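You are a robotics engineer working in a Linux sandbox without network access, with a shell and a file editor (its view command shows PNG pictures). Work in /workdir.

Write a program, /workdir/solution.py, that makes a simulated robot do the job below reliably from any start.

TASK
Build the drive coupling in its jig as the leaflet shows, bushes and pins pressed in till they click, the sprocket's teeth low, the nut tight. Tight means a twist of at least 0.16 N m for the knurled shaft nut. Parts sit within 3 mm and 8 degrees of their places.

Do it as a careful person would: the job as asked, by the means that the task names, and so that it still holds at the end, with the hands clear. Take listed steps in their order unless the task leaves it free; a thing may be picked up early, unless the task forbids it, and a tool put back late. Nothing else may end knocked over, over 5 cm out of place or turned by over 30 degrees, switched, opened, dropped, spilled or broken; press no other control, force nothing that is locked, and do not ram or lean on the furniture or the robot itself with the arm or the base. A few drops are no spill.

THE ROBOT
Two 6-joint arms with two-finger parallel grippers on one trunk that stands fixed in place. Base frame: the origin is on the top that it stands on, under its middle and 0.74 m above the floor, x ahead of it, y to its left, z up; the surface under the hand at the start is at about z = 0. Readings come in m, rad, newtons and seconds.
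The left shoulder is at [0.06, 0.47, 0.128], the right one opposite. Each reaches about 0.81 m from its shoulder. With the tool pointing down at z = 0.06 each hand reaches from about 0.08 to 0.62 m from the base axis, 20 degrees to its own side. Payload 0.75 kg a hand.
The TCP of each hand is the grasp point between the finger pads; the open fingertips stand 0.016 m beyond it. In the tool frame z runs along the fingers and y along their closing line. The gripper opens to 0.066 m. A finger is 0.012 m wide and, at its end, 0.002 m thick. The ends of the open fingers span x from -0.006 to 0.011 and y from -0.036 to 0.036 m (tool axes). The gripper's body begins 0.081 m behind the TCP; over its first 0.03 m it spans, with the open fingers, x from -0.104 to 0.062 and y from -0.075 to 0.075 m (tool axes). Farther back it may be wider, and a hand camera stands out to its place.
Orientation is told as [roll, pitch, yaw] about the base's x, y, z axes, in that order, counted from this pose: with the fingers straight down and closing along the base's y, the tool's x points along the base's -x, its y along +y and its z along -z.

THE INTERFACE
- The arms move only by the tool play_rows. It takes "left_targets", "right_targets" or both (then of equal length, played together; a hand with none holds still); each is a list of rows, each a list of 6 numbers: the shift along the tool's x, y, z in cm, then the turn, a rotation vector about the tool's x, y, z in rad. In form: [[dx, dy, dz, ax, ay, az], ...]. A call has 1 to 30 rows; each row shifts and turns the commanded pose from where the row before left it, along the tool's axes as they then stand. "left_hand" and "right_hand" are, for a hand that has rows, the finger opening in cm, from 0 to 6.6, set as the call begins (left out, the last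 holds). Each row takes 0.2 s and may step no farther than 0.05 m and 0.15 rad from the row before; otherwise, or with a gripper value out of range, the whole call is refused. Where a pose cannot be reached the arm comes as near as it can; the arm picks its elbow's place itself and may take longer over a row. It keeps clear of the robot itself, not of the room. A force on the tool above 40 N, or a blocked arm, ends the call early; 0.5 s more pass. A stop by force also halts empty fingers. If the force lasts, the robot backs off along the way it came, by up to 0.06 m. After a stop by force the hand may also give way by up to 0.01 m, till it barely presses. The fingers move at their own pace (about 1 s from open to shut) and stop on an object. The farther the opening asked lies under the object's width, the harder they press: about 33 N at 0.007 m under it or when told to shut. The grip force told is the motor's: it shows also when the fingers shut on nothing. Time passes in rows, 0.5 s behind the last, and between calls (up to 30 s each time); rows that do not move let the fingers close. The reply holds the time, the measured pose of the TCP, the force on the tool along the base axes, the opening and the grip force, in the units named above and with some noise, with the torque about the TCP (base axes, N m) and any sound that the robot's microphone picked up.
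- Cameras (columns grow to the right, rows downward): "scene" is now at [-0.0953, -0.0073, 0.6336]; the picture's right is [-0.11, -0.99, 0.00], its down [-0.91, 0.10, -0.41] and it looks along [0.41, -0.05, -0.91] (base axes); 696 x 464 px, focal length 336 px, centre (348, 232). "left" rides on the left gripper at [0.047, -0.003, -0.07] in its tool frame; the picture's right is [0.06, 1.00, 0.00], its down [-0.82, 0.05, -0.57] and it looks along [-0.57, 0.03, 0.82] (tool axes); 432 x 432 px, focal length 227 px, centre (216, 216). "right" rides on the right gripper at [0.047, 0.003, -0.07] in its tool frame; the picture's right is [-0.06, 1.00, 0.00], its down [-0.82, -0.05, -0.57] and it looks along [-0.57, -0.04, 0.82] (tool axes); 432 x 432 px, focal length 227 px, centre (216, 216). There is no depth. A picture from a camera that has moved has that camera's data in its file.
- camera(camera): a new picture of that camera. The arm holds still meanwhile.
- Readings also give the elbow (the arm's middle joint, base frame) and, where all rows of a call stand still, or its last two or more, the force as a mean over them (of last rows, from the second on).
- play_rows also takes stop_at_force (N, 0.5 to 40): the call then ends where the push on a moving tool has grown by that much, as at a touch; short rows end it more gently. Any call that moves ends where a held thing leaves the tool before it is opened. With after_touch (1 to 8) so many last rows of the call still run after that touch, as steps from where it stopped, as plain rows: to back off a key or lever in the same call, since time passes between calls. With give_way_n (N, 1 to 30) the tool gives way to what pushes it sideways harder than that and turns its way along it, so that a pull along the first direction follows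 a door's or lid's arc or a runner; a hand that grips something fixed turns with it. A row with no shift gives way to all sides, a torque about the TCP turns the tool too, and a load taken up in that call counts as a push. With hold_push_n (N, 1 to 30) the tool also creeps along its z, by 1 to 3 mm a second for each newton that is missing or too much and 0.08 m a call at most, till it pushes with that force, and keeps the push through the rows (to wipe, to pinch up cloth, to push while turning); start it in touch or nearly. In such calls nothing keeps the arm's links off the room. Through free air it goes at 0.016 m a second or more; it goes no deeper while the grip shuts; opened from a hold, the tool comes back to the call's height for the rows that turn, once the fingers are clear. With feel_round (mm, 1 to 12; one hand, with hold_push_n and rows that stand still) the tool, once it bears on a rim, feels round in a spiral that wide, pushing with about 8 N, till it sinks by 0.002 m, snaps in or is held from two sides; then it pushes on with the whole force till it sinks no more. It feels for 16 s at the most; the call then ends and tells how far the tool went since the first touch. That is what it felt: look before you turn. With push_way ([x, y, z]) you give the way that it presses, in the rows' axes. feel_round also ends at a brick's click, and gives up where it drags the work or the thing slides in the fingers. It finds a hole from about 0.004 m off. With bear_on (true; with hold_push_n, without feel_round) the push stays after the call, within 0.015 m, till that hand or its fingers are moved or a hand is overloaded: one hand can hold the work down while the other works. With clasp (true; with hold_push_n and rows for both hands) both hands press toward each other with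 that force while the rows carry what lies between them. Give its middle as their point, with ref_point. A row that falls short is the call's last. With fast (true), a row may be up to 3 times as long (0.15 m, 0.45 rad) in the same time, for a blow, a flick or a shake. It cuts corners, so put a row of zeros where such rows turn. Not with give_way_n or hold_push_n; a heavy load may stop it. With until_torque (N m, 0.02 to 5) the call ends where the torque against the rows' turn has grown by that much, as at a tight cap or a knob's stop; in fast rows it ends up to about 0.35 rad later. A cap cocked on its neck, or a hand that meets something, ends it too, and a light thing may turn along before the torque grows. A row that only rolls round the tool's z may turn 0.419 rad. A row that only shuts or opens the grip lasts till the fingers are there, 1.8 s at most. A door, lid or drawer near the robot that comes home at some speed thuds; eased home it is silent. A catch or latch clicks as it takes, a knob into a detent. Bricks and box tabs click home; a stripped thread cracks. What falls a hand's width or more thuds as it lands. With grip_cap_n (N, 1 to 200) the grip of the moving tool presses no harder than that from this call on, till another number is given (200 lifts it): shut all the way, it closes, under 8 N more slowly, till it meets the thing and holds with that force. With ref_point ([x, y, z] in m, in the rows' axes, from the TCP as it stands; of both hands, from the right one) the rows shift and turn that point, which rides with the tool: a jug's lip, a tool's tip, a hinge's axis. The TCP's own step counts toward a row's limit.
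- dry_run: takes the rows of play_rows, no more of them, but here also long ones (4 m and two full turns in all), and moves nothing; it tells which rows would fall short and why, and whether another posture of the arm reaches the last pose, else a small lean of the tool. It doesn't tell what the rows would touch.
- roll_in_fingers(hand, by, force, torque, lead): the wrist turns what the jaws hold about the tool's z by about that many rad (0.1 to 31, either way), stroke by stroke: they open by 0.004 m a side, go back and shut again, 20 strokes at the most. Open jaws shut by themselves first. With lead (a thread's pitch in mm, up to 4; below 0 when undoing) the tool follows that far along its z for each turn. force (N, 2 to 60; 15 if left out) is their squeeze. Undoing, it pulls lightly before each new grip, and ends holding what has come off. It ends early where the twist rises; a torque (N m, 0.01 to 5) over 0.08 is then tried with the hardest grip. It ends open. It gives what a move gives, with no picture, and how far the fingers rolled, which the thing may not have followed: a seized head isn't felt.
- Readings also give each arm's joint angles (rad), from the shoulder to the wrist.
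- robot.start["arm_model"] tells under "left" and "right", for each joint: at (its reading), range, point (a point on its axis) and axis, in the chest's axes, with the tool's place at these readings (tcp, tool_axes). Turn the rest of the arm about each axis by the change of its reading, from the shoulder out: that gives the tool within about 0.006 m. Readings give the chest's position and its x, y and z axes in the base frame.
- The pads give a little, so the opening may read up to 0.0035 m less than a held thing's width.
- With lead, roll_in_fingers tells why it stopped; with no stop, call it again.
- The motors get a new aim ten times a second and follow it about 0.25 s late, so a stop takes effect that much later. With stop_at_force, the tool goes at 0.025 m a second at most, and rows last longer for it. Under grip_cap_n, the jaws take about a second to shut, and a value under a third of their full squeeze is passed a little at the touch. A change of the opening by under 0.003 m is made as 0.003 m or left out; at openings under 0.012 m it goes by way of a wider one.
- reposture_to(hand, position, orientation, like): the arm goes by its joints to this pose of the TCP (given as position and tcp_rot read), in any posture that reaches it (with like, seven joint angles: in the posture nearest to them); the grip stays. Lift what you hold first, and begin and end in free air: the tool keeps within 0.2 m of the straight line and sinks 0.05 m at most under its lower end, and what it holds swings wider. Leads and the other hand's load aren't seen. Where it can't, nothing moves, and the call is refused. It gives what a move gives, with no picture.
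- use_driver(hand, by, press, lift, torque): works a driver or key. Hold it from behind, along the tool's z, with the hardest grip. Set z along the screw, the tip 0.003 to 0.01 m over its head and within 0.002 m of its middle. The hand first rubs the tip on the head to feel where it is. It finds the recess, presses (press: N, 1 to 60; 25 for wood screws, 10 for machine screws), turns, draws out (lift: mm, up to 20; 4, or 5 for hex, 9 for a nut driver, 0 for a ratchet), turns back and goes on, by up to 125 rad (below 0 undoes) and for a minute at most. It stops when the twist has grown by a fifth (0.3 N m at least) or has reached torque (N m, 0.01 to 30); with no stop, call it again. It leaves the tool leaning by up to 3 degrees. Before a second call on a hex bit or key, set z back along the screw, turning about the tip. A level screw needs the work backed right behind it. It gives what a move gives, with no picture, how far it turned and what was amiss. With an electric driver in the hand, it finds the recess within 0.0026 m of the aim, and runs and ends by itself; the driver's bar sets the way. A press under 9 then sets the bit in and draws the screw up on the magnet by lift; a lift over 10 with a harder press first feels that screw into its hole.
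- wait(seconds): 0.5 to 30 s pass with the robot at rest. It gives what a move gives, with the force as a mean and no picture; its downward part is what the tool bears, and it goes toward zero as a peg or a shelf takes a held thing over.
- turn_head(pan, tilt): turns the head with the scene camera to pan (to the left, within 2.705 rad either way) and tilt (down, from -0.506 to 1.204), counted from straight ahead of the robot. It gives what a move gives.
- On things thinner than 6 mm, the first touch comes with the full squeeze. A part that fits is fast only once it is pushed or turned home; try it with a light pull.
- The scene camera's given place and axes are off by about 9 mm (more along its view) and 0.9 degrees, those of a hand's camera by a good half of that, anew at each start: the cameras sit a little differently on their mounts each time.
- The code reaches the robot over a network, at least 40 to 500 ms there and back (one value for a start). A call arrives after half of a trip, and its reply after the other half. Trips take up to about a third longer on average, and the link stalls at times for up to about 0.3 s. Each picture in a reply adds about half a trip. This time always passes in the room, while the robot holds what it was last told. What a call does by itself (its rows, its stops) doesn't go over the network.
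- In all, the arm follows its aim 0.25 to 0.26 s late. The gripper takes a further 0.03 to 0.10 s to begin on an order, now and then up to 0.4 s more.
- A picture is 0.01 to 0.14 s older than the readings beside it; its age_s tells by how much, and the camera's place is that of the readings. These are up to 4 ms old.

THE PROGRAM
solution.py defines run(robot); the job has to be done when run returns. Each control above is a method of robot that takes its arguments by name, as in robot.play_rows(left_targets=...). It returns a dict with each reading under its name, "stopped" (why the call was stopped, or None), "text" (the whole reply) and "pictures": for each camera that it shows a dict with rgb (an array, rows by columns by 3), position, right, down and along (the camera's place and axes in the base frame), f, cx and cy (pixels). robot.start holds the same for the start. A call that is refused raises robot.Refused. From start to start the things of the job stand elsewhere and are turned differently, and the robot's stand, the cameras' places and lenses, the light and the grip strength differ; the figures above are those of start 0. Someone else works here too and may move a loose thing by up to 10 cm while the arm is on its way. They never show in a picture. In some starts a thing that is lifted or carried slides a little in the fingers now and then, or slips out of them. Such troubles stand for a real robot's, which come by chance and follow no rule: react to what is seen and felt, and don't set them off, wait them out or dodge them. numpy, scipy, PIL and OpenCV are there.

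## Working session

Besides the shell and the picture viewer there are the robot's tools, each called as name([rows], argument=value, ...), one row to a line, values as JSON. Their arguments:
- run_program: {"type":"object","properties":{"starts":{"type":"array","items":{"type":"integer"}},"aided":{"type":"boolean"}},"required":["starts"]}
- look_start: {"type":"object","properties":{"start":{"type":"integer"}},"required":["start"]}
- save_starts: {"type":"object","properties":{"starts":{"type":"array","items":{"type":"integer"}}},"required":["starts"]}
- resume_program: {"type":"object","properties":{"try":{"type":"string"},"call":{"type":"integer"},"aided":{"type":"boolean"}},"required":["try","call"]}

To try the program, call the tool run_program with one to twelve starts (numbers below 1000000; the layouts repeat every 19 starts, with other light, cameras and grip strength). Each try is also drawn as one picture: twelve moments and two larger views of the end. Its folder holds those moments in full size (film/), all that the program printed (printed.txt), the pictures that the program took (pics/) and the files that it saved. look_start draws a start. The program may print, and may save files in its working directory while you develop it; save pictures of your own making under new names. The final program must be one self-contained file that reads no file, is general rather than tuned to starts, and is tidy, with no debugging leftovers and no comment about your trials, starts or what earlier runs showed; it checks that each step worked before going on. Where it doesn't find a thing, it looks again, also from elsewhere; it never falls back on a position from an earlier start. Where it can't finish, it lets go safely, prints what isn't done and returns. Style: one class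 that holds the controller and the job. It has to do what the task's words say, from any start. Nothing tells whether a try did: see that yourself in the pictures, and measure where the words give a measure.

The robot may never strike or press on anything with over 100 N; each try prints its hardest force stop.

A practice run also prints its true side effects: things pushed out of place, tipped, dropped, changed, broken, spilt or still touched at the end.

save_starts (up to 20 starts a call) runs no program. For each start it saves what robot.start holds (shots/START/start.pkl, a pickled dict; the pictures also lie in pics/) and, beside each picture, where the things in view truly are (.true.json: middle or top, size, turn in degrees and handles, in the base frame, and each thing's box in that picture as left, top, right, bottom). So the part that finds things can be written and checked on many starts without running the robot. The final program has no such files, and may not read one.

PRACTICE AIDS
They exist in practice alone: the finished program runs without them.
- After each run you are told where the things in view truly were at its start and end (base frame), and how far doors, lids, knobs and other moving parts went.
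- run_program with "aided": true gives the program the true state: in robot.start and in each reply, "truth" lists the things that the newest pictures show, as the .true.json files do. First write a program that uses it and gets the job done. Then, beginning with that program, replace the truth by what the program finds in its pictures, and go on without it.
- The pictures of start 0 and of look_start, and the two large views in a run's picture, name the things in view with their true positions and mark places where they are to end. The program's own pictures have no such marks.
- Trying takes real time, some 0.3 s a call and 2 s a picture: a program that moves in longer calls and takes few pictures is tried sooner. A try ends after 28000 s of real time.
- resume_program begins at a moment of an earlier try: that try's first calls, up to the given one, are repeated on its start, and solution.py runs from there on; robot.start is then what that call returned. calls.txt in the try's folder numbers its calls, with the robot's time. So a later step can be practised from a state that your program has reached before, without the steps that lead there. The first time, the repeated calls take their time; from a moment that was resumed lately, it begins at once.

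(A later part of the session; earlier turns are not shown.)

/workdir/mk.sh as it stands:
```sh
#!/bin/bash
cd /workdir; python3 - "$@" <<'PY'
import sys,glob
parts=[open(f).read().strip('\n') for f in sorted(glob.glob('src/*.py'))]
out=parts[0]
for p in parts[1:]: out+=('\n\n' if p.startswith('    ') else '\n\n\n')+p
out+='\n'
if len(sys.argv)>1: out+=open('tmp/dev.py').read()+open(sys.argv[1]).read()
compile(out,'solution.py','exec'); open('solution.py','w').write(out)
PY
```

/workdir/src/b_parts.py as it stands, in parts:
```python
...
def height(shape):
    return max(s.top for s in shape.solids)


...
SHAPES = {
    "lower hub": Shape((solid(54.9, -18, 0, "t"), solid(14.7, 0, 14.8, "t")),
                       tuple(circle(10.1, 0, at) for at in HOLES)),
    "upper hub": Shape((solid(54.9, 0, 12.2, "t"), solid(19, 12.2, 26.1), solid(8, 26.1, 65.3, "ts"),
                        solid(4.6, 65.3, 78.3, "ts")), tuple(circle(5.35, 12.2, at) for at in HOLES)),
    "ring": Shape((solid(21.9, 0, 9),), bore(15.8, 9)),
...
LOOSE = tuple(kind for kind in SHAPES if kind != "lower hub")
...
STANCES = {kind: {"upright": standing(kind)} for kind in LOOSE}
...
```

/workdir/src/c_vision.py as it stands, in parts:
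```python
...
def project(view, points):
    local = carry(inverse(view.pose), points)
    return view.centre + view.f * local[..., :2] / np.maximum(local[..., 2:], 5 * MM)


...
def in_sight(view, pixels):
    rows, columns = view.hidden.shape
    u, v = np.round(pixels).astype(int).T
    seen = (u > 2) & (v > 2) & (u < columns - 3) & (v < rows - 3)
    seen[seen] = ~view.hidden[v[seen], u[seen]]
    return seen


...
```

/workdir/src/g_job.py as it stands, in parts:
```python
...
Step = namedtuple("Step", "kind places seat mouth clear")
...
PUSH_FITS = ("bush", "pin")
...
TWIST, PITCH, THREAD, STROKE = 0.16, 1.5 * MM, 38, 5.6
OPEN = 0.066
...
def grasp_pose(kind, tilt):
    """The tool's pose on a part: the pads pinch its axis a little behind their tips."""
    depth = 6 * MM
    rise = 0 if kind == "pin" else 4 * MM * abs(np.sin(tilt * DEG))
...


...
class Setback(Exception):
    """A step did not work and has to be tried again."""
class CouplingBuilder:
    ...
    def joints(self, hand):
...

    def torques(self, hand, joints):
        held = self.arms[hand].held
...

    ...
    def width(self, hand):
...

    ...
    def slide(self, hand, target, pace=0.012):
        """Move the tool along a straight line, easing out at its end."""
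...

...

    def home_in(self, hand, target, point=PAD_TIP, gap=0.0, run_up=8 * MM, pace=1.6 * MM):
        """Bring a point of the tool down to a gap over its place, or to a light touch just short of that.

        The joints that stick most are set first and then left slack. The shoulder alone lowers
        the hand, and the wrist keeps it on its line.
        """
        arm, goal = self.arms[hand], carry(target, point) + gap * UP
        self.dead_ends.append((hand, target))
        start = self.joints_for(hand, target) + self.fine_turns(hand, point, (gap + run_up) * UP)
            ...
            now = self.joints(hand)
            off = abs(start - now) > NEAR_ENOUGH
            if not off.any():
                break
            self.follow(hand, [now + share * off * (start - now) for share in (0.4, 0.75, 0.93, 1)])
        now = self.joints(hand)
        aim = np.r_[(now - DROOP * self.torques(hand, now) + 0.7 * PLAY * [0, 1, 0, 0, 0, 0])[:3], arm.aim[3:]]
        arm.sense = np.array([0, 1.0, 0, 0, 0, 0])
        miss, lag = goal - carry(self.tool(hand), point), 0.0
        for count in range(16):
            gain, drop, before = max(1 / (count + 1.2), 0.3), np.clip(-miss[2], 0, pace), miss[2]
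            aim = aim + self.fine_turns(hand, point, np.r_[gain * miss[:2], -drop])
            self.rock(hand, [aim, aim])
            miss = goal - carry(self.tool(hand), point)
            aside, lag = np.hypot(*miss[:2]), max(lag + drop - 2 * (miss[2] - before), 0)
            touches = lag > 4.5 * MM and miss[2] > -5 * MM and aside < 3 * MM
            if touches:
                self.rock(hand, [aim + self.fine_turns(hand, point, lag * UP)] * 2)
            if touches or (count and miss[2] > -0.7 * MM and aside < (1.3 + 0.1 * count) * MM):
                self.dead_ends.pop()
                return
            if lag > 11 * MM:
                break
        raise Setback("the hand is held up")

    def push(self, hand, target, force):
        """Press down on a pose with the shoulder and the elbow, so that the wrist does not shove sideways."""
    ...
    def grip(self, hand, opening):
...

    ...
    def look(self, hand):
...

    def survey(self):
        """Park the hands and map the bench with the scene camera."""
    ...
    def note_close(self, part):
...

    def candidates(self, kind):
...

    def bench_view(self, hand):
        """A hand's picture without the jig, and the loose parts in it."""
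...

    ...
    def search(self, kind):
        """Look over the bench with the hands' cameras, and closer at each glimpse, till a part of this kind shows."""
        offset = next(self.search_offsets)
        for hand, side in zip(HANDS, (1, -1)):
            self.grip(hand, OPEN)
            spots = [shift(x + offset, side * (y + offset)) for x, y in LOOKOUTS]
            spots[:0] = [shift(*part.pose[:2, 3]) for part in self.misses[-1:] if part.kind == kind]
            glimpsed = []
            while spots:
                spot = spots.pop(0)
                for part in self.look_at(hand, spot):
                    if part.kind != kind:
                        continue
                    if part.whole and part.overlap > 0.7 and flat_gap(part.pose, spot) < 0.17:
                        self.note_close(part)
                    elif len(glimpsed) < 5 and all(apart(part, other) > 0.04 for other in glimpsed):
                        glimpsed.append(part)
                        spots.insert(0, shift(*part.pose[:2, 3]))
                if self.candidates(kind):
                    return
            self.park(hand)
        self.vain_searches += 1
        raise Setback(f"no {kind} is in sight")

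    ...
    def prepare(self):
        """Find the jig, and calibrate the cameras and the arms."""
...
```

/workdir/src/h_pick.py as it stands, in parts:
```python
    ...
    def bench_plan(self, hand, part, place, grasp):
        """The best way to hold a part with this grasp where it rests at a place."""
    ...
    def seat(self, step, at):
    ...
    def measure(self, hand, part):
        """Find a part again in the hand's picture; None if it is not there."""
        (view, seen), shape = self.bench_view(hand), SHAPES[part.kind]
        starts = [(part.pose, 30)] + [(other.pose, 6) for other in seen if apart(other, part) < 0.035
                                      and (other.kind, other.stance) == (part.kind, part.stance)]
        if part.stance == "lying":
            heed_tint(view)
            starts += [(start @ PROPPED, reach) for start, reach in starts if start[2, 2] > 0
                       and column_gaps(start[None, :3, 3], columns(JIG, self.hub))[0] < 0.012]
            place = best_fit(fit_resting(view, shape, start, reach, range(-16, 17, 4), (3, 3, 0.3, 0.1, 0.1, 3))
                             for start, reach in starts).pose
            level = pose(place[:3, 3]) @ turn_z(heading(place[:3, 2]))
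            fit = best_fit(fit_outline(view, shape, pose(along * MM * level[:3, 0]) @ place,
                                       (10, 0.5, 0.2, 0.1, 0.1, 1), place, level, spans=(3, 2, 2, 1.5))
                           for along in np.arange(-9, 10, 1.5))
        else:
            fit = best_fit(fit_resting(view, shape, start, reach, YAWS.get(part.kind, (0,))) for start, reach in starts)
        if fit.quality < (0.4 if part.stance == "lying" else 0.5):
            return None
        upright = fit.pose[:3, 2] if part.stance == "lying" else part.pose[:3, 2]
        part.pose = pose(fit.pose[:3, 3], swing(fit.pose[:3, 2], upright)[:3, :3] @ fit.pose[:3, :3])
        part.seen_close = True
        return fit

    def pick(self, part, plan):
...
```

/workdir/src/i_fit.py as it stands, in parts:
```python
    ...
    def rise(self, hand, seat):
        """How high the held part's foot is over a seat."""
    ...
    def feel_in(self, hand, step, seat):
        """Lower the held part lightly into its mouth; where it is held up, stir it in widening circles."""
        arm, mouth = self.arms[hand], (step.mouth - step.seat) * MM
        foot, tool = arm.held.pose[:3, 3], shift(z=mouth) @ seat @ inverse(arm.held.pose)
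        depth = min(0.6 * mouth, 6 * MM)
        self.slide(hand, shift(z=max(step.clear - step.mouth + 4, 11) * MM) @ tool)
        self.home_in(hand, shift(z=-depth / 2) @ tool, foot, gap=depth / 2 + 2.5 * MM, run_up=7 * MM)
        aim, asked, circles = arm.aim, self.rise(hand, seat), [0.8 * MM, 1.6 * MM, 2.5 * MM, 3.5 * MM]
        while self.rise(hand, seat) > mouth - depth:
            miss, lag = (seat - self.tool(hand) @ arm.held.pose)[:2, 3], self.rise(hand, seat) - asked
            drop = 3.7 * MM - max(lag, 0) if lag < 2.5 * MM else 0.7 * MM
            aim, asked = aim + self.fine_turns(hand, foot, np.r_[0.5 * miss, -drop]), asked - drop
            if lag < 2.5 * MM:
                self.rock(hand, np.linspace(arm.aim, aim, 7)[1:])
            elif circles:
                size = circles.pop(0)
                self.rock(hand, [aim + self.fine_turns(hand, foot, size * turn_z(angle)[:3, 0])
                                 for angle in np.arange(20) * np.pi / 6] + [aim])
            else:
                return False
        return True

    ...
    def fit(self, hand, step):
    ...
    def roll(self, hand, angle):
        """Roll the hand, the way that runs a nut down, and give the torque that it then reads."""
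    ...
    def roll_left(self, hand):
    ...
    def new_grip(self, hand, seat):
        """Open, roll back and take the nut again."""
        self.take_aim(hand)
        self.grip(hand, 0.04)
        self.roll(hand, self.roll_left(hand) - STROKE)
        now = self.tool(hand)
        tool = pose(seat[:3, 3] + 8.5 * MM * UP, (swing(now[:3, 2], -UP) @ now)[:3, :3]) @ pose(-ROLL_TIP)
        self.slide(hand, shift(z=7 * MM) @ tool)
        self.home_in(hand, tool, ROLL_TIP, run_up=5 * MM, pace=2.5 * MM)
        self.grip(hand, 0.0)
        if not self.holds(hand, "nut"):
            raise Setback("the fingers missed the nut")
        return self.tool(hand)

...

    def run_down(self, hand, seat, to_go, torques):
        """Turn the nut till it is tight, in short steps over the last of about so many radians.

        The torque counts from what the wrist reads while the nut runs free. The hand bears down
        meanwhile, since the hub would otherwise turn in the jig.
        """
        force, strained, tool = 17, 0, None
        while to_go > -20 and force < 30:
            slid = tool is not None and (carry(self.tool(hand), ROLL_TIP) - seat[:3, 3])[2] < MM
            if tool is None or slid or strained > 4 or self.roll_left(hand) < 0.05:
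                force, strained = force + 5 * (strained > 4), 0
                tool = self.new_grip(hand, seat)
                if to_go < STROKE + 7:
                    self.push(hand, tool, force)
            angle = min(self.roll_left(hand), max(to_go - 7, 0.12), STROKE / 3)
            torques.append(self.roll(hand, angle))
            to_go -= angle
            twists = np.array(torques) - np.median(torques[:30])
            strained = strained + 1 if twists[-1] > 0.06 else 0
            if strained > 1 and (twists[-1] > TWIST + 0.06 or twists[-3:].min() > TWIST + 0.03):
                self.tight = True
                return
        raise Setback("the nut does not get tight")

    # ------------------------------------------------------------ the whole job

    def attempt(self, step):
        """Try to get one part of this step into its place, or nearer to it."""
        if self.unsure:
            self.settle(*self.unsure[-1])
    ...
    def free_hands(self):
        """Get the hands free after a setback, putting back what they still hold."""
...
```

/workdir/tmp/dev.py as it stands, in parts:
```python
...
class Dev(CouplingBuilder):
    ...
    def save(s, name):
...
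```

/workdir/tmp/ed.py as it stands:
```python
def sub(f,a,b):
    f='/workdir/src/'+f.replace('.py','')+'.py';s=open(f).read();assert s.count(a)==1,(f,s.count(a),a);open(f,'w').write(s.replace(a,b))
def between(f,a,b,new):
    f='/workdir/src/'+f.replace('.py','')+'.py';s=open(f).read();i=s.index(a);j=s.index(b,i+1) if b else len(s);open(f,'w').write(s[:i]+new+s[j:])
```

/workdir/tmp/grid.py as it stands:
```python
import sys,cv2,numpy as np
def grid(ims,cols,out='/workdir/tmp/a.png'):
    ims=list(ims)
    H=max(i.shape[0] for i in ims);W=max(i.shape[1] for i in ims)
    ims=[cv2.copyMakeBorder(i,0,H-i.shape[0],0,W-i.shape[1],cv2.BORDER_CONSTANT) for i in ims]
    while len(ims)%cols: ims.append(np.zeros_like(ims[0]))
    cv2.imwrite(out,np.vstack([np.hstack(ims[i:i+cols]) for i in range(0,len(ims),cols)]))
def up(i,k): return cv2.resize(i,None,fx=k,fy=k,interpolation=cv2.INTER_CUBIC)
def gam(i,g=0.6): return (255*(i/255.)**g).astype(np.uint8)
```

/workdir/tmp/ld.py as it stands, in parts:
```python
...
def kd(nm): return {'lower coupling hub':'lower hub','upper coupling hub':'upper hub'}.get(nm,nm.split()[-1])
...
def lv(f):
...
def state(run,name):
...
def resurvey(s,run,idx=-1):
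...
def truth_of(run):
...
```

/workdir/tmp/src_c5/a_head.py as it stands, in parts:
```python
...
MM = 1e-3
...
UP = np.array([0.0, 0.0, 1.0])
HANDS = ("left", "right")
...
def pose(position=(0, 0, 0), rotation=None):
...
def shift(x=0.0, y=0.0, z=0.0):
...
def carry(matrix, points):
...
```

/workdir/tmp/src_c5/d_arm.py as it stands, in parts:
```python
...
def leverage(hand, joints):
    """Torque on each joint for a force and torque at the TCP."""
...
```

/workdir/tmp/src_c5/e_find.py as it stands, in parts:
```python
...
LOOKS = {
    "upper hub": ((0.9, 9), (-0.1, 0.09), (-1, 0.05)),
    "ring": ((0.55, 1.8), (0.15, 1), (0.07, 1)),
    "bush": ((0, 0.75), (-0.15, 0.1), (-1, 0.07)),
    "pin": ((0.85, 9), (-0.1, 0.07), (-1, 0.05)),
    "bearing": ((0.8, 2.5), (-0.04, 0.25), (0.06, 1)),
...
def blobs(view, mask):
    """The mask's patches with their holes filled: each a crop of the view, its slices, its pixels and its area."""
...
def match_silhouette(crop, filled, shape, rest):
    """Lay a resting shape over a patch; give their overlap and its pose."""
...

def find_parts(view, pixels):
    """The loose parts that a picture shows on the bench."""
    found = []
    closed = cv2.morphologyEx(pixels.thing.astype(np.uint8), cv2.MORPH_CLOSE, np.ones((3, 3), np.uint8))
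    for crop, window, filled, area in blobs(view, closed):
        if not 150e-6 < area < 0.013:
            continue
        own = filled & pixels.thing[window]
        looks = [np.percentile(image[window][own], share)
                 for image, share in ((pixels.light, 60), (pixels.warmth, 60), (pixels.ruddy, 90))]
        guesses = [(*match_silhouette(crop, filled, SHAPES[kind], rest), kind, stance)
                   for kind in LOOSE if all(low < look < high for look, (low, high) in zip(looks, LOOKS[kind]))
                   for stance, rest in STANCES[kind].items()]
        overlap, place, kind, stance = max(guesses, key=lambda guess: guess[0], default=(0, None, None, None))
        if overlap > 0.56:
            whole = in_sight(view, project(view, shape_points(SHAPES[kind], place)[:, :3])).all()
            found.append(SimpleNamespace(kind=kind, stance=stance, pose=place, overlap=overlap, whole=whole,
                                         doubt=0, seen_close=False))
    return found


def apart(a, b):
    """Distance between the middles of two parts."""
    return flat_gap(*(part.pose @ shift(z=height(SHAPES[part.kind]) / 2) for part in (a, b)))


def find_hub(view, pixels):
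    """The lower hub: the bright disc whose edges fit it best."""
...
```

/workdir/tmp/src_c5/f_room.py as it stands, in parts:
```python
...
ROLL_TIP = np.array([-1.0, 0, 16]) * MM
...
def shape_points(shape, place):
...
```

View /workdir/tmp/a.png

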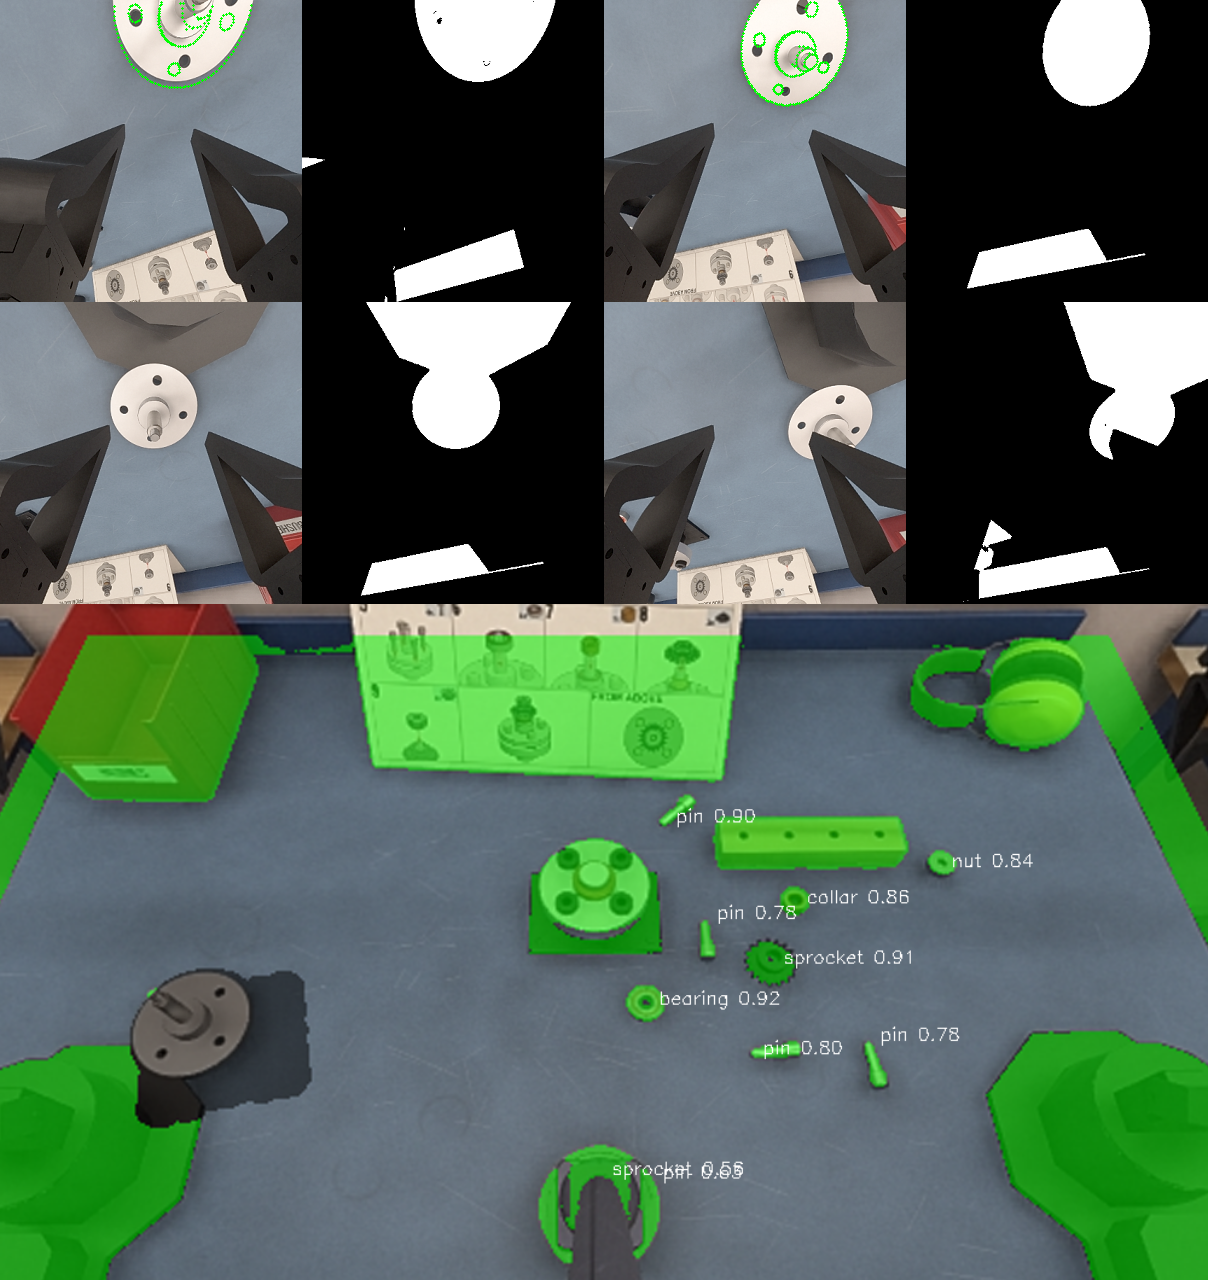

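```bash
cd /workdir; cat > tmp/e1.py <<'E'
exec(open('/workdir/tmp/ed.py').read())
between('e_find','def find_parts(','def apart(','''def find_parts(view, pixels):
    """The loose parts that a picture shows on the bench; one that touches something else is told by its colour."""
    found, square = [], np.ones((3, 3), np.uint8)
    left = pixels.thing.copy()
    for mask in (pixels.thing, pixels.light > 1.25, pixels.light < 0.6, pixels.warmth > 0.12):
        split = mask is not pixels.thing
        mask = cv2.morphologyEx((mask & left).astype(np.uint8), cv2.MORPH_OPEN if split else cv2.MORPH_CLOSE, square)
        for crop, window, filled, area in blobs(view, mask):
            around = (cv2.dilate(filled.astype(np.uint8), square, iterations=3) > 0) & ~filled
            if not 150e-6 < area < 0.013 or (split and pixels.bare[window][around].mean() < 0.35):
                continue
            own = filled & pixels.thing[window]
            looks = [np.percentile(image[window][own], share)
                     for image, share in ((pixels.light, 60), (pixels.warmth, 60), (pixels.ruddy, 90))]
            guesses = [(*match_silhouette(crop, filled, SHAPES[kind], rest), kind, stance)
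                       for kind in LOOSE if all(low < look < high for look, (low, high) in zip(looks, LOOKS[kind]))
                       for stance, rest in STANCES[kind].items()]
            overlap, place, kind, stance = max(guesses, key=lambda guess: guess[0], default=(0, None, None, None))
            if overlap > (0.72 if split else 0.56):
                left[window] &= ~filled
                shown = in_sight(view, project(view, shape_points(SHAPES[kind], place)[:, :3])).mean()
                found.append(SimpleNamespace(kind=kind, stance=stance, pose=place, overlap=overlap,
                                             clear=overlap * np.sqrt(shown) > 0.7, doubt=0, seen_close=False))
    return found


''')
sub('g_job','''if part.whole and part.overlap > 0.7 and flat_gap''','''if part.clear and flat_gap''')
sub('h_pick','''        if fit.quality < (0.4 if part.stance == "lying" else 0.5):
            return None
''','''        if fit.quality < (0.4 if part.stance == "lying" else 0.5):
            for other in seen:
                if other.kind == part.kind and other.clear and 0.035 <= apart(other, part) < 0.12:
                    self.note_close(other)
            return None
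''')
# contact thresholds by reach
sub('g_job','''    def home_in(''','''    def softness(self, hand):
        """How much more the hand gives way at a long reach than at a middling one."""
        return float(np.clip((leverage(hand, self.joints(hand))[1, 2] / 0.42) ** 2, 1, 2))

    def home_in(''')
sub('g_job','''        miss, lag = goal - carry(self.tool(hand), point), 0.0
''','''        miss, lag, give = goal - carry(self.tool(hand), point), 0.0, self.softness(hand) * MM
''')
sub('g_job','''touches = lag > 4.5 * MM and''','''touches = lag > 4.5 * give and''')
sub('g_job','''            if lag > 11 * MM:''','''            if lag > 11 * give:''')
sub('i_fit','''        while self.rise(hand, seat) > mouth - depth:
''','''        give = self.softness(hand) * MM
        while self.rise(hand, seat) > mouth - depth:
''')
sub('i_fit','''            drop = 3.7 * MM - max(lag, 0) if lag < 2.5 * MM else 0.7 * MM
''','''            drop = min(3.7 * give - max(lag, 0), 4.5 * MM) if lag < 2.5 * give else 0.8 * give
''')
sub('i_fit','''            if lag < 2.5 * MM:
''','''            if lag < 2.5 * give:
''')
between('i_fit','    def run_down(','    # ------------------------------------------------------------ the whole job','''    def run_down(self, hand, seat, to_go, torques):
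        """Turn the nut till it is tight, in short steps over the last of about so many radians.

        The twist counts from what the wrist reads while the nut runs free. The hand bears down
        meanwhile: too little, and the hub turns in the jig; too much, and the fingers slide.
        """
        force, strained, tries, tool, tips = 14, [], 0, None, []
        while to_go > -20 and tries < 5:
            if tool is None or tips[-1] < 2 * MM or len(strained) > 5 or self.roll_left(hand) < 0.05:
                if len(strained) > 2:
                    slid = tips[-4] - tips[-1] > 2 * MM
                    force, tries = force + (-2 if slid else 3), tries + 1
                tool, strained = self.new_grip(hand, seat), []
                if to_go < STROKE + 7:
                    self.push(hand, tool, force)
                tips.append((carry(self.tool(hand), ROLL_TIP) - seat[:3, 3])[2])
            angle = min(self.roll_left(hand), max(to_go - 7, 0.12), STROKE / 3)
            torques.append(self.roll(hand, angle))
            tips.append((carry(self.tool(hand), ROLL_TIP) - seat[:3, 3])[2])
            to_go -= angle
            twist = torques[-1] - np.median(torques[:30])
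            strained = strained + [twist] if twist > 0.06 else []
            enough = TWIST + 0.06 - 0.012 * tries
            if len(strained) > 1 and (twist > enough + 0.04 or np.mean(strained[-2:]) > enough) and tips[-1] > MM:
                self.tight = True
                return
        raise Setback("the nut does not get tight")

''')
sub('i_fit','''pose(seat[:3, 3] + 8.5 * MM * UP''','''pose(seat[:3, 3] + 9 * MM * UP''')
E
python3 tmp/e1.py; cat tmp/p6.py; python3 tmp/q4.py 029_start53 290 400 0.184 0.396 2>&1 | tail -3
```

```text
exec(open('/workdir/tmp/ld.py').read())
for k in range(19):
    s,run,_=layout(k);T=truth_of(run);p=scene_pic(run,2 if not run.startswith('027') else -1);v=make_view(p,s.scene_error@told_pose(p))
    v.hidden = silhouette(v, JIG, s.hub, 1) | silhouette(v, s.assembly(), s.hub, 2);px=classify_pixels(v)
    closed = cv2.morphologyEx(px.thing.astype(np.uint8), cv2.MORPH_CLOSE, np.ones((3, 3), np.uint8));B=list(blobs(v,closed))
    for t in T:
        kind=kd(t['name'])
        if kind not in LOOSE: continue
        m=[g for g in s.parts if g.kind==kind and np.hypot(*(carry(g.pose,(0,0,height(SHAPES[kind])/2))[:2]-t['centre'][:2]))<.035]
        if m and m[0].overlap>.67: continue
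        c=project(v,np.array(t['centre']))
        crop,w,f,area=min(B,key=lambda b:np.hypot(*(np.argwhere(b[2])[:,::-1]+(b[1][1].start,b[1][0].start)-c).T).min())
        own=f&px.thing[w];looks=[round(float(np.percentile(i[w][own],sh)),2) for i,sh in ((px.light,60),(px.warmth,60),(px.ruddy,90))]
        print(k,kind,t['centre'][:2],'area %.0f'%(area*1e6),'px',f.sum(),looks,'ov %.2f'%match_silhouette(crop,f,SHAPES[kind],list(STANCES[kind].values())[0])[0] if area<.01 else '')
    print(n,v.d.hand,v.pose[:3,3],[(q.kind,round(q.overlap,2),q.whole) for q in ps])
                                                              ^^^^^^^
AttributeError: 'types.SimpleNamespace' object has no attribute 'whole'
```

```bash
cd /workdir; sed -i 's/q.whole/q.clear/' tmp/q4.py; python3 tmp/q4.py 029_start53 290 330 0.184 0.396; cat > tmp/q6.py <<'E'
exec(open('/workdir/tmp/ld.py').read())
import collections
# scene pictures: first proper survey of each run vs truth from its first hand views
for run in sorted(glob.glob('runs/02[89]_start*')):
    run=run[5:];s=state(run,'01');s.fitted=[];s.parts=[];s.misses=[];resurvey(s,run,2)
    T=[t for t in truth_of(run)]
    mid=lambda g:carry(g.pose,(0,0,height(SHAPES[g.kind])/2))[:2]
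    miss=[(kd(t['name']),t['centre'][:2]) for t in T if kd(t['name']) in LOOSE and t['centre'][2]<.04 and not [g for g in s.parts if g.kind==kd(t['name']) and np.hypot(*(mid(g)-t['centre'][:2]))<.04]]
    cnt=collections.Counter(g.kind for g in s.parts)
    extra=[(g.kind,mid(g).round(2).tolist(),round(float(g.overlap),2)) for g in s.parts if cnt[g.kind]>(4 if g.kind in PUSH_FITS else 1) and not [t for t in T if g.kind==kd(t['name']) and np.hypot(*(mid(g)-t['centre'][:2]))<.04]]
    print(run,len(s.parts),'miss',miss,'extra',extra)
E
python3 tmp/q6.py
cat > tmp/q7.py <<'E'
exec(open('/workdir/tmp/ld.py').read())
import collections,time
C=collections.Counter();t0=time.time();N=0
for run in sorted(glob.glob('runs/029_start*'))[::2]+['runs/028_start3']:
    for f in sorted(glob.glob(run+'/v/*.pkl'))[13::2]:
        v=lv(f)
        if v.d.held or v.pose[2,3]<.15: continue
        s=CouplingBuilder.__new__(CouplingBuilder);s.fitted=[(Step(*a),b) for a,b in v.d.fitted];s.hub=v.d.hub;s.look=lambda h:v;N+=1
        for g in s.bench_view('left')[1]:
            m=carry(g.pose,(0,0,height(SHAPES[g.kind])/2))[:2]
            if not g.clear or np.hypot(*(m-v.pose[:2,3]))>.2: continue
            ok=[t for t in v.d.truth if g.kind==kd(t['name']) and np.hypot(*(m-t['centre'][:2]))<.02];C[bool(ok)]+=1
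            if not ok: print(f[5:],g.kind,m,'%.2f'%g.overlap,[kd(t['name']) for t in v.d.truth if np.hypot(*(m-t['centre'][:2]))<.06])
print(C,N,time.time()-t0)
E
python3 tmp/q7.py | tail -40
```

```text
295 left [0.18 0.37 0.18] [('upper hub', np.float64(0.93), np.True_)]
303 left [0.15 0.37 0.21] [('upper hub', np.float64(0.99), np.True_)]
305 left [0.11 0.43 0.21] [('upper hub', np.float64(0.98), np.True_)]
307 left [0.05 0.35 0.21] [('upper hub', np.float64(0.88), np.False_)]
325 left [0.21 0.47 0.21] [('upper hub', np.float64(0.89), np.False_)]
028_start1 13 miss [('pin', [0.013, -0.107])] extra []
028_start10 13 miss [('pin', [0.447, 0.044])] extra []
028_start11 14 miss [] extra []
028_start14 13 miss [('collar', [0.447, -0.142])] extra []
028_start17 14 miss [] extra []
028_start18 14 miss [] extra []
028_start2 14 miss [] extra []
028_start3 13 miss [('pin', [0.509, -0.305])] extra []
028_start4 14 miss [] extra []
028_start6 14 miss [] extra []
028_start7 14 miss [] extra []
028_start9 14 miss [] extra []
029_start14 13 miss [('collar', [0.447, -0.142])] extra []
029_start3 13 miss [('pin', [0.509, -0.305])] extra []
029_start38 14 miss [] extra []
029_start43 14 miss [] extra []
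029_start44 14 miss [] extra []
029_start46 14 miss [] extra []
029_start47 13 miss [('collar', [0.45, 0.062])] extra []
029_start50 14 miss [] extra []
029_start51 14 miss [] extra []
029_start53 14 miss [] extra []
029_start54 14 miss [] extra []
029_start56 14 miss [] extra []
029_start44/v/0588.pkl ring [ 0.26 -0.21] 0.91 ['collar']
Counter({True: 126, False: 1}) 197 11.397125482559204
```

```bash
cd /workdir; cat > tmp/x8.py <<'E'
def run(robot):
    s = Dev(robot)
    try:
        s.prepare(); s.save('00')
        for i,kind in enumerate(['bush']*7+['collar']*2+['nut']*2+['sprocket']*2+['ring','bearing']):
            try:
                s.survey(); parts=s.candidates(kind)
                if not parts: print('DROP none',kind); continue
                part=parts[i%len(parts)]
                plan=min((s.bench_plan(h,part,part.pose,grasp_pose(kind,15*(i%2))) for h in HANDS),key=lambda p:p.cost)
                if not np.isfinite(plan.cost): continue
                s.pick(part,plan); h=plan.hand
                s.arms[h].held=None; s.grip(h,s.width(h)+.006); s.grip(h,OPEN); s.slide(h,shift(z=.03)@s.tool(h)); s.look(h)
                print('DROP',kind,[(t['tilt'],t['centre'],round(float(np.hypot(*(part.pose[:2,3]-t['centre'][:2]))),3)) for t in s.robot.truth if kd(t['name'])==kind and np.hypot(*(part.pose[:2,3]-t['centre'][:2]))<.06])
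            except Setback as e: print(e); s.free_hands()
    except Exception: print(traceback.format_exc()[-450:])
E
./mk.sh tmp/x8.py
```

```text
(no output)
```

run_program(starts=[0,5,11], aided=true)

```text
start 0: the program ran to its end; ended at 497 s after 344 calls; force stops 0; side effects: none; picture: runs/030_start0/film.png
truly, at the start (base frame, m): bronze thrust ring middle [0.465, 0.053, 0.005], turned -46.0 degrees; upper coupling hub middle [0.386, 0.205, 0.039], turned 179.0 degrees; ball bearing middle [0.175, 0.0, 0.006], turned 164.0 degrees; brass distance collar middle [0.106, -0.12, 0.007], turned -110.0 degrees; chain sprocket middle [0.265, -0.163, 0.008], turned 26.0 degrees; rubber bush middle [0.196, 0.239, 0.012], turned 93.0 degrees; drive pin middle [0.249, -0.271, 0.007], turned -180.0 degrees; rubber bush middle [0.211, 0.342, 0.012], turned 84.0 degrees; drive pin middle [0.401, -0.081, 0.007], turned 104.0 degrees; rubber bush middle [0.262, 0.311, 0.012], turned 134.0 degrees; drive pin middle [0.4, 0.062, 0.007], turned 35.0 degrees; rubber bush middle [0.201, 0.142, 0.012], turned 103.0 degrees; drive pin middle [0.315, -0.294, 0.007], turned -137.0 degrees; knurled shaft nut middle [0.309, -0.442, 0.008], turned -56.0 degrees; pin block middle [0.39, -0.24, 0.015], turned -90.0 degrees; lower coupling hub middle [0.31, 0.0, 0.043], turned -90.0 degrees
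truly, at the end (base frame, m): bronze thrust ring middle [0.464, 0.053, 0.005], turned -46.0 degrees; upper coupling hub middle [0.386, 0.205, 0.039], turned 179.0 degrees; ball bearing middle [0.176, 0.0, 0.006], turned 163.0 degrees; brass distance collar middle [0.074, -0.113, 0.007], turned -103.0 degrees; chain sprocket middle [0.265, -0.164, 0.008], turned 28.0 degrees; rubber bush middle [0.173, 0.233, 0.011], turned 64.0 degrees; drive pin middle [0.249, -0.271, 0.007], turned -180.0 degrees; rubber bush middle [0.257, 0.399, 0.012], turned 110.0 degrees; drive pin middle [0.401, -0.081, 0.007], turned 104.0 degrees; rubber bush middle [0.263, 0.335, 0.011], turned -175.0 degrees; drive pin middle [0.4, 0.062, 0.007], turned 35.0 degrees; rubber bush middle [0.232, 0.176, 0.012], turned 141.0 degrees; drive pin middle [0.315, -0.294, 0.007], turned -137.0 degrees; lower coupling hub middle [0.31, 0.0, 0.043], turned -90.0 degrees; parts bin middle [0.59, 0.52, 0.063], turned -92.0 degrees; leaflet middle [0.61, 0.017, 0.133], turned -91.0 degrees

start 5: the program ran to its end; ended at 613 s after 324 calls; force stops 0; side effects: none; picture: runs/030_start5/film.png
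truly, at the start (base frame, m): bronze thrust ring middle [0.104, 0.239, 0.005], turned -45.0 degrees; upper coupling hub middle [0.322, 0.255, 0.039], turned -55.0 degrees; ball bearing middle [0.436, 0.081, 0.006], turned -171.0 degrees; brass distance collar middle [0.412, -0.111, 0.007], turned -173.0 degrees; chain sprocket middle [0.166, -0.259, 0.008], turned -111.0 degrees; rubber bush middle [0.217, 0.028, 0.012], turned -60.0 degrees; drive pin middle [0.205, -0.147, 0.007], turned -34.0 degrees; rubber bush middle [0.23, 0.137, 0.012], turned 87.0 degrees; drive pin middle [0.237, -0.305, 0.007], turned -170.0 degrees; rubber bush middle [0.176, 0.356, 0.012], turned 163.0 degrees; drive pin middle [0.489, -0.322, 0.007], turned -79.0 degrees; rubber bush middle [0.119, 0.326, 0.012], turned -69.0 degrees; drive pin middle [0.274, -0.246, 0.007], turned -48.0 degrees; knurled shaft nut middle [0.438, -0.011, 0.008], turned 83.0 degrees; lower coupling hub middle [0.31, 0.0, 0.043], turned -90.0 degrees; pin block middle [0.39, -0.24, 0.015], turned -90.0 degrees
truly, at the end (base frame, m): bronze thrust ring middle [0.103, 0.24, 0.005], turned -46.0 degrees; upper coupling hub middle [0.322, 0.255, 0.039], turned -55.0 degrees; ball bearing middle [0.466, 0.101, 0.006], turned -169.0 degrees; brass distance collar middle [0.406, -0.101, 0.007], turned 173.0 degrees; chain sprocket middle [0.165, -0.258, 0.008], turned -110.0 degrees; rubber bush middle [0.22, 0.03, 0.012], turned -48.0 degrees; drive pin middle [0.205, -0.147, 0.007], turned -34.0 degrees; rubber bush middle [0.275, 0.136, 0.012], turned 114.0 degrees; drive pin middle [0.237, -0.305, 0.007], turned -170.0 degrees; rubber bush middle [0.139, 0.288, 0.011], turned 149.0 degrees; drive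 pin middle [0.489, -0.322, 0.007], turned -79.0 degrees; rubber bush middle [0.108, 0.312, 0.011], turned -36.0 degrees; drive pin middle [0.274, -0.246, 0.007], turned -48.0 degrees; knurled shaft nut middle [0.433, -0.013, 0.008], turned 82.0 degrees; lower coupling hub middle [0.31, 0.0, 0.043], turned -90.0 degrees; leaflet middle [0.607, 0.008, 0.133], turned -90.0 degrees

start 11: the program ran to its end; ended at 488 s after 317 calls; force stops 0; side effects: none; picture: runs/030_start11/film.png
truly, at the start (base frame, m): bronze thrust ring middle [0.073, 0.256, 0.005], turned 113.0 degrees; upper coupling hub middle [0.244, 0.248, 0.039], turned -103.0 degrees; ball bearing middle [0.153, -0.145, 0.006], turned -26.0 degrees; brass distance collar middle [0.344, -0.029, 0.007], turned 97.0 degrees; chain sprocket middle [0.256, -0.419, 0.008], turned -102.0 degrees; rubber bush middle [0.242, 0.144, 0.012], turned -171.0 degrees; drive pin middle [0.366, -0.261, 0.007], turned -106.0 degrees; rubber bush middle [0.342, 0.367, 0.012], turned -171.0 degrees; drive pin middle [0.21, -0.321, 0.007], turned 172.0 degrees; rubber bush middle [0.291, 0.102, 0.012], turned -86.0 degrees; drive pin middle [0.094, -0.297, 0.007], turned -56.0 degrees; rubber bush middle [0.131, 0.354, 0.012], turned 161.0 degrees; drive pin middle [0.069, -0.209, 0.007], turned -32.0 degrees; knurled shaft nut middle [0.336, -0.078, 0.008], turned 74.0 degrees; leaflet middle [0.503, 0.008, 0.133], turned -92.0 degrees; pin block middle [0.29, -0.24, 0.015], turned -90.0 degrees
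truly, at the end (base frame, m): bronze thrust ring middle [0.074, 0.255, 0.005], turned 113.0 degrees; upper coupling hub middle [0.244, 0.248, 0.039], turned -103.0 degrees; ball bearing middle [0.153, -0.144, 0.006], turned -26.0 degrees; brass distance collar middle [0.35, -0.034, 0.007], turned 99.0 degrees; chain sprocket middle [0.257, -0.419, 0.008], turned -106.0 degrees; rubber bush middle [0.261, 0.152, 0.011], turned 154.0 degrees; rubber bush middle [0.342, 0.367, 0.012], turned -171.0 degrees; drive pin middle [0.21, -0.321, 0.007], turned 172.0 degrees; rubber bush middle [0.31, 0.108, 0.011], turned -70.0 degrees; drive pin middle [0.094, -0.297, 0.007], turned -56.0 degrees; rubber bush middle [0.132, 0.354, 0.012], turned 149.0 degrees; drive pin middle [0.069, -0.209, 0.007], turned -32.0 degrees; knurled shaft nut middle [0.286, -0.041, 0.008], turned 28.0 degrees; lower coupling hub middle [0.21, 0.0, 0.043], turned -90.0 degrees; pin block middle [0.29, -0.24, 0.015], turned -90.0 degrees; parts bin middle [0.49, 0.52, 0.063], turned -92.0 degrees
```

```bash
cd /workdir; grep -hE "DROP|Error|rror" runs/030_start*/out.txt | cut -c1-150
```

```text
DROP bush [(0, [0.2, 0.144, 0.012], 0.006)]
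DROP bush [(0, [0.21, 0.343, 0.012], 0.007), (0, [0.262, 0.311, 0.012], 0.054)]
DROP bush [(0, [0.21, 0.344, 0.012], 0.007), (0, [0.262, 0.311, 0.012], 0.055)]
DROP bush [(180, [0.232, 0.176, 0.012], 0.046)]
DROP bush [(83, [0.173, 0.233, 0.011], 0.027)]
DROP bush [(83, [0.263, 0.335, 0.011], 0.029)]
DROP collar [(0, [0.126, -0.119, 0.007], 0.021)]
DROP collar [(0, [0.074, -0.113, 0.007], 0.052)]
DROP nut [(0, [0.312, -0.449, 0.008], 0.01)]
DROP nut [(180, [0.327, -0.488, 0.008], 0.042)]
DROP sprocket [(0, [0.265, -0.164, 0.008], 0.004)]
DROP ring [(0, [0.464, 0.053, 0.005], 0.006)]
DROP bearing [(0, [0.176, 0.0, 0.006], 0.002)]
DROP bush [(83, [0.261, 0.152, 0.011], 0.021)]
DROP bush [(83, [0.261, 0.152, 0.011], 0.058), (0, [0.29, 0.102, 0.012], 0.001)]
DROP bush [(83, [0.261, 0.152, 0.011], 0.058), (83, [0.31, 0.108, 0.011], 0.021)]
DROP bush [(0, [0.132, 0.354, 0.012], 0.001)]
DROP collar [(0, [0.347, -0.035, 0.007], 0.007)]
DROP collar [(0, [0.35, -0.034, 0.007], 0.005)]
DROP nut [(0, [0.33, -0.079, 0.008], 0.005)]
DROP nut [(180, [0.286, -0.041, 0.008], 0.057)]
DROP sprocket [(0, [0.257, -0.419, 0.008], 0.007)]
DROP sprocket [(0, [0.257, -0.419, 0.008], 0.005)]
DROP ring [(0, [0.074, 0.255, 0.005], 0.001)]
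DROP bearing [(0, [0.153, -0.144, 0.006], 0.002)]
DROP bush []
DROP bush [(0, [0.23, 0.138, 0.012], 0.005)]
DROP bush [(83, [0.139, 0.288, 0.011], 0.041), (83, [0.108, 0.312, 0.011], 0.02)]
DROP bush [(0, [0.219, 0.029, 0.012], 0.004)]
DROP bush [(0, [0.22, 0.03, 0.012], 0.004)]
DROP bush [(180, [0.275, 0.136, 0.012], 0.041)]
DROP collar [(0, [0.401, -0.107, 0.007], 0.015)]
DROP collar [(0, [0.406, -0.101, 0.007], 0.006)]
DROP nut [(0, [0.433, -0.013, 0.008], 0.011)]
DROP sprocket [(0, [0.165, -0.26, 0.008], 0.005)]
DROP sprocket [(0, [0.165, -0.258, 0.008], 0.002)]
DROP ring [(0, [0.103, 0.24, 0.005], 0.005)]
DROP bearing [(0, [0.466, 0.101, 0.006], 0.031)]
```

```bash
cd /workdir && ls && wc -l src/*.py && cat mk.sh && cat tmp/x4.py
```

```text
mk.sh
o.sh
pics
runs
shots
solution.py
src
start0
tmp
   94 src/a_head.py
  101 src/b_parts.py
  257 src/c_vision.py
   67 src/d_arm.py
   99 src/e_find.py
   93 src/f_room.py
  524 src/g_job.py
  176 src/h_pick.py
  342 src/i_fit.py
 1753 total
#!/bin/bash
cd /workdir; python3 - "$@" <<'PY'
import sys,glob
parts=[open(f).read().strip('\n') for f in sorted(glob.glob('src/*.py'))]
out=parts[0]
for p in parts[1:]: out+=('\n\n' if p.startswith('    ') else '\n\n\n')+p
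out+='\n'
if len(sys.argv)>1: out+=open('tmp/dev.py').read()+open(sys.argv[1]).read()
compile(out,'solution.py','exec'); open('solution.py','w').write(out)
PY
def run(robot):
    s = Dev(robot)
    try: s.build()
    except Exception: print(traceback.format_exc()[-450:])
```

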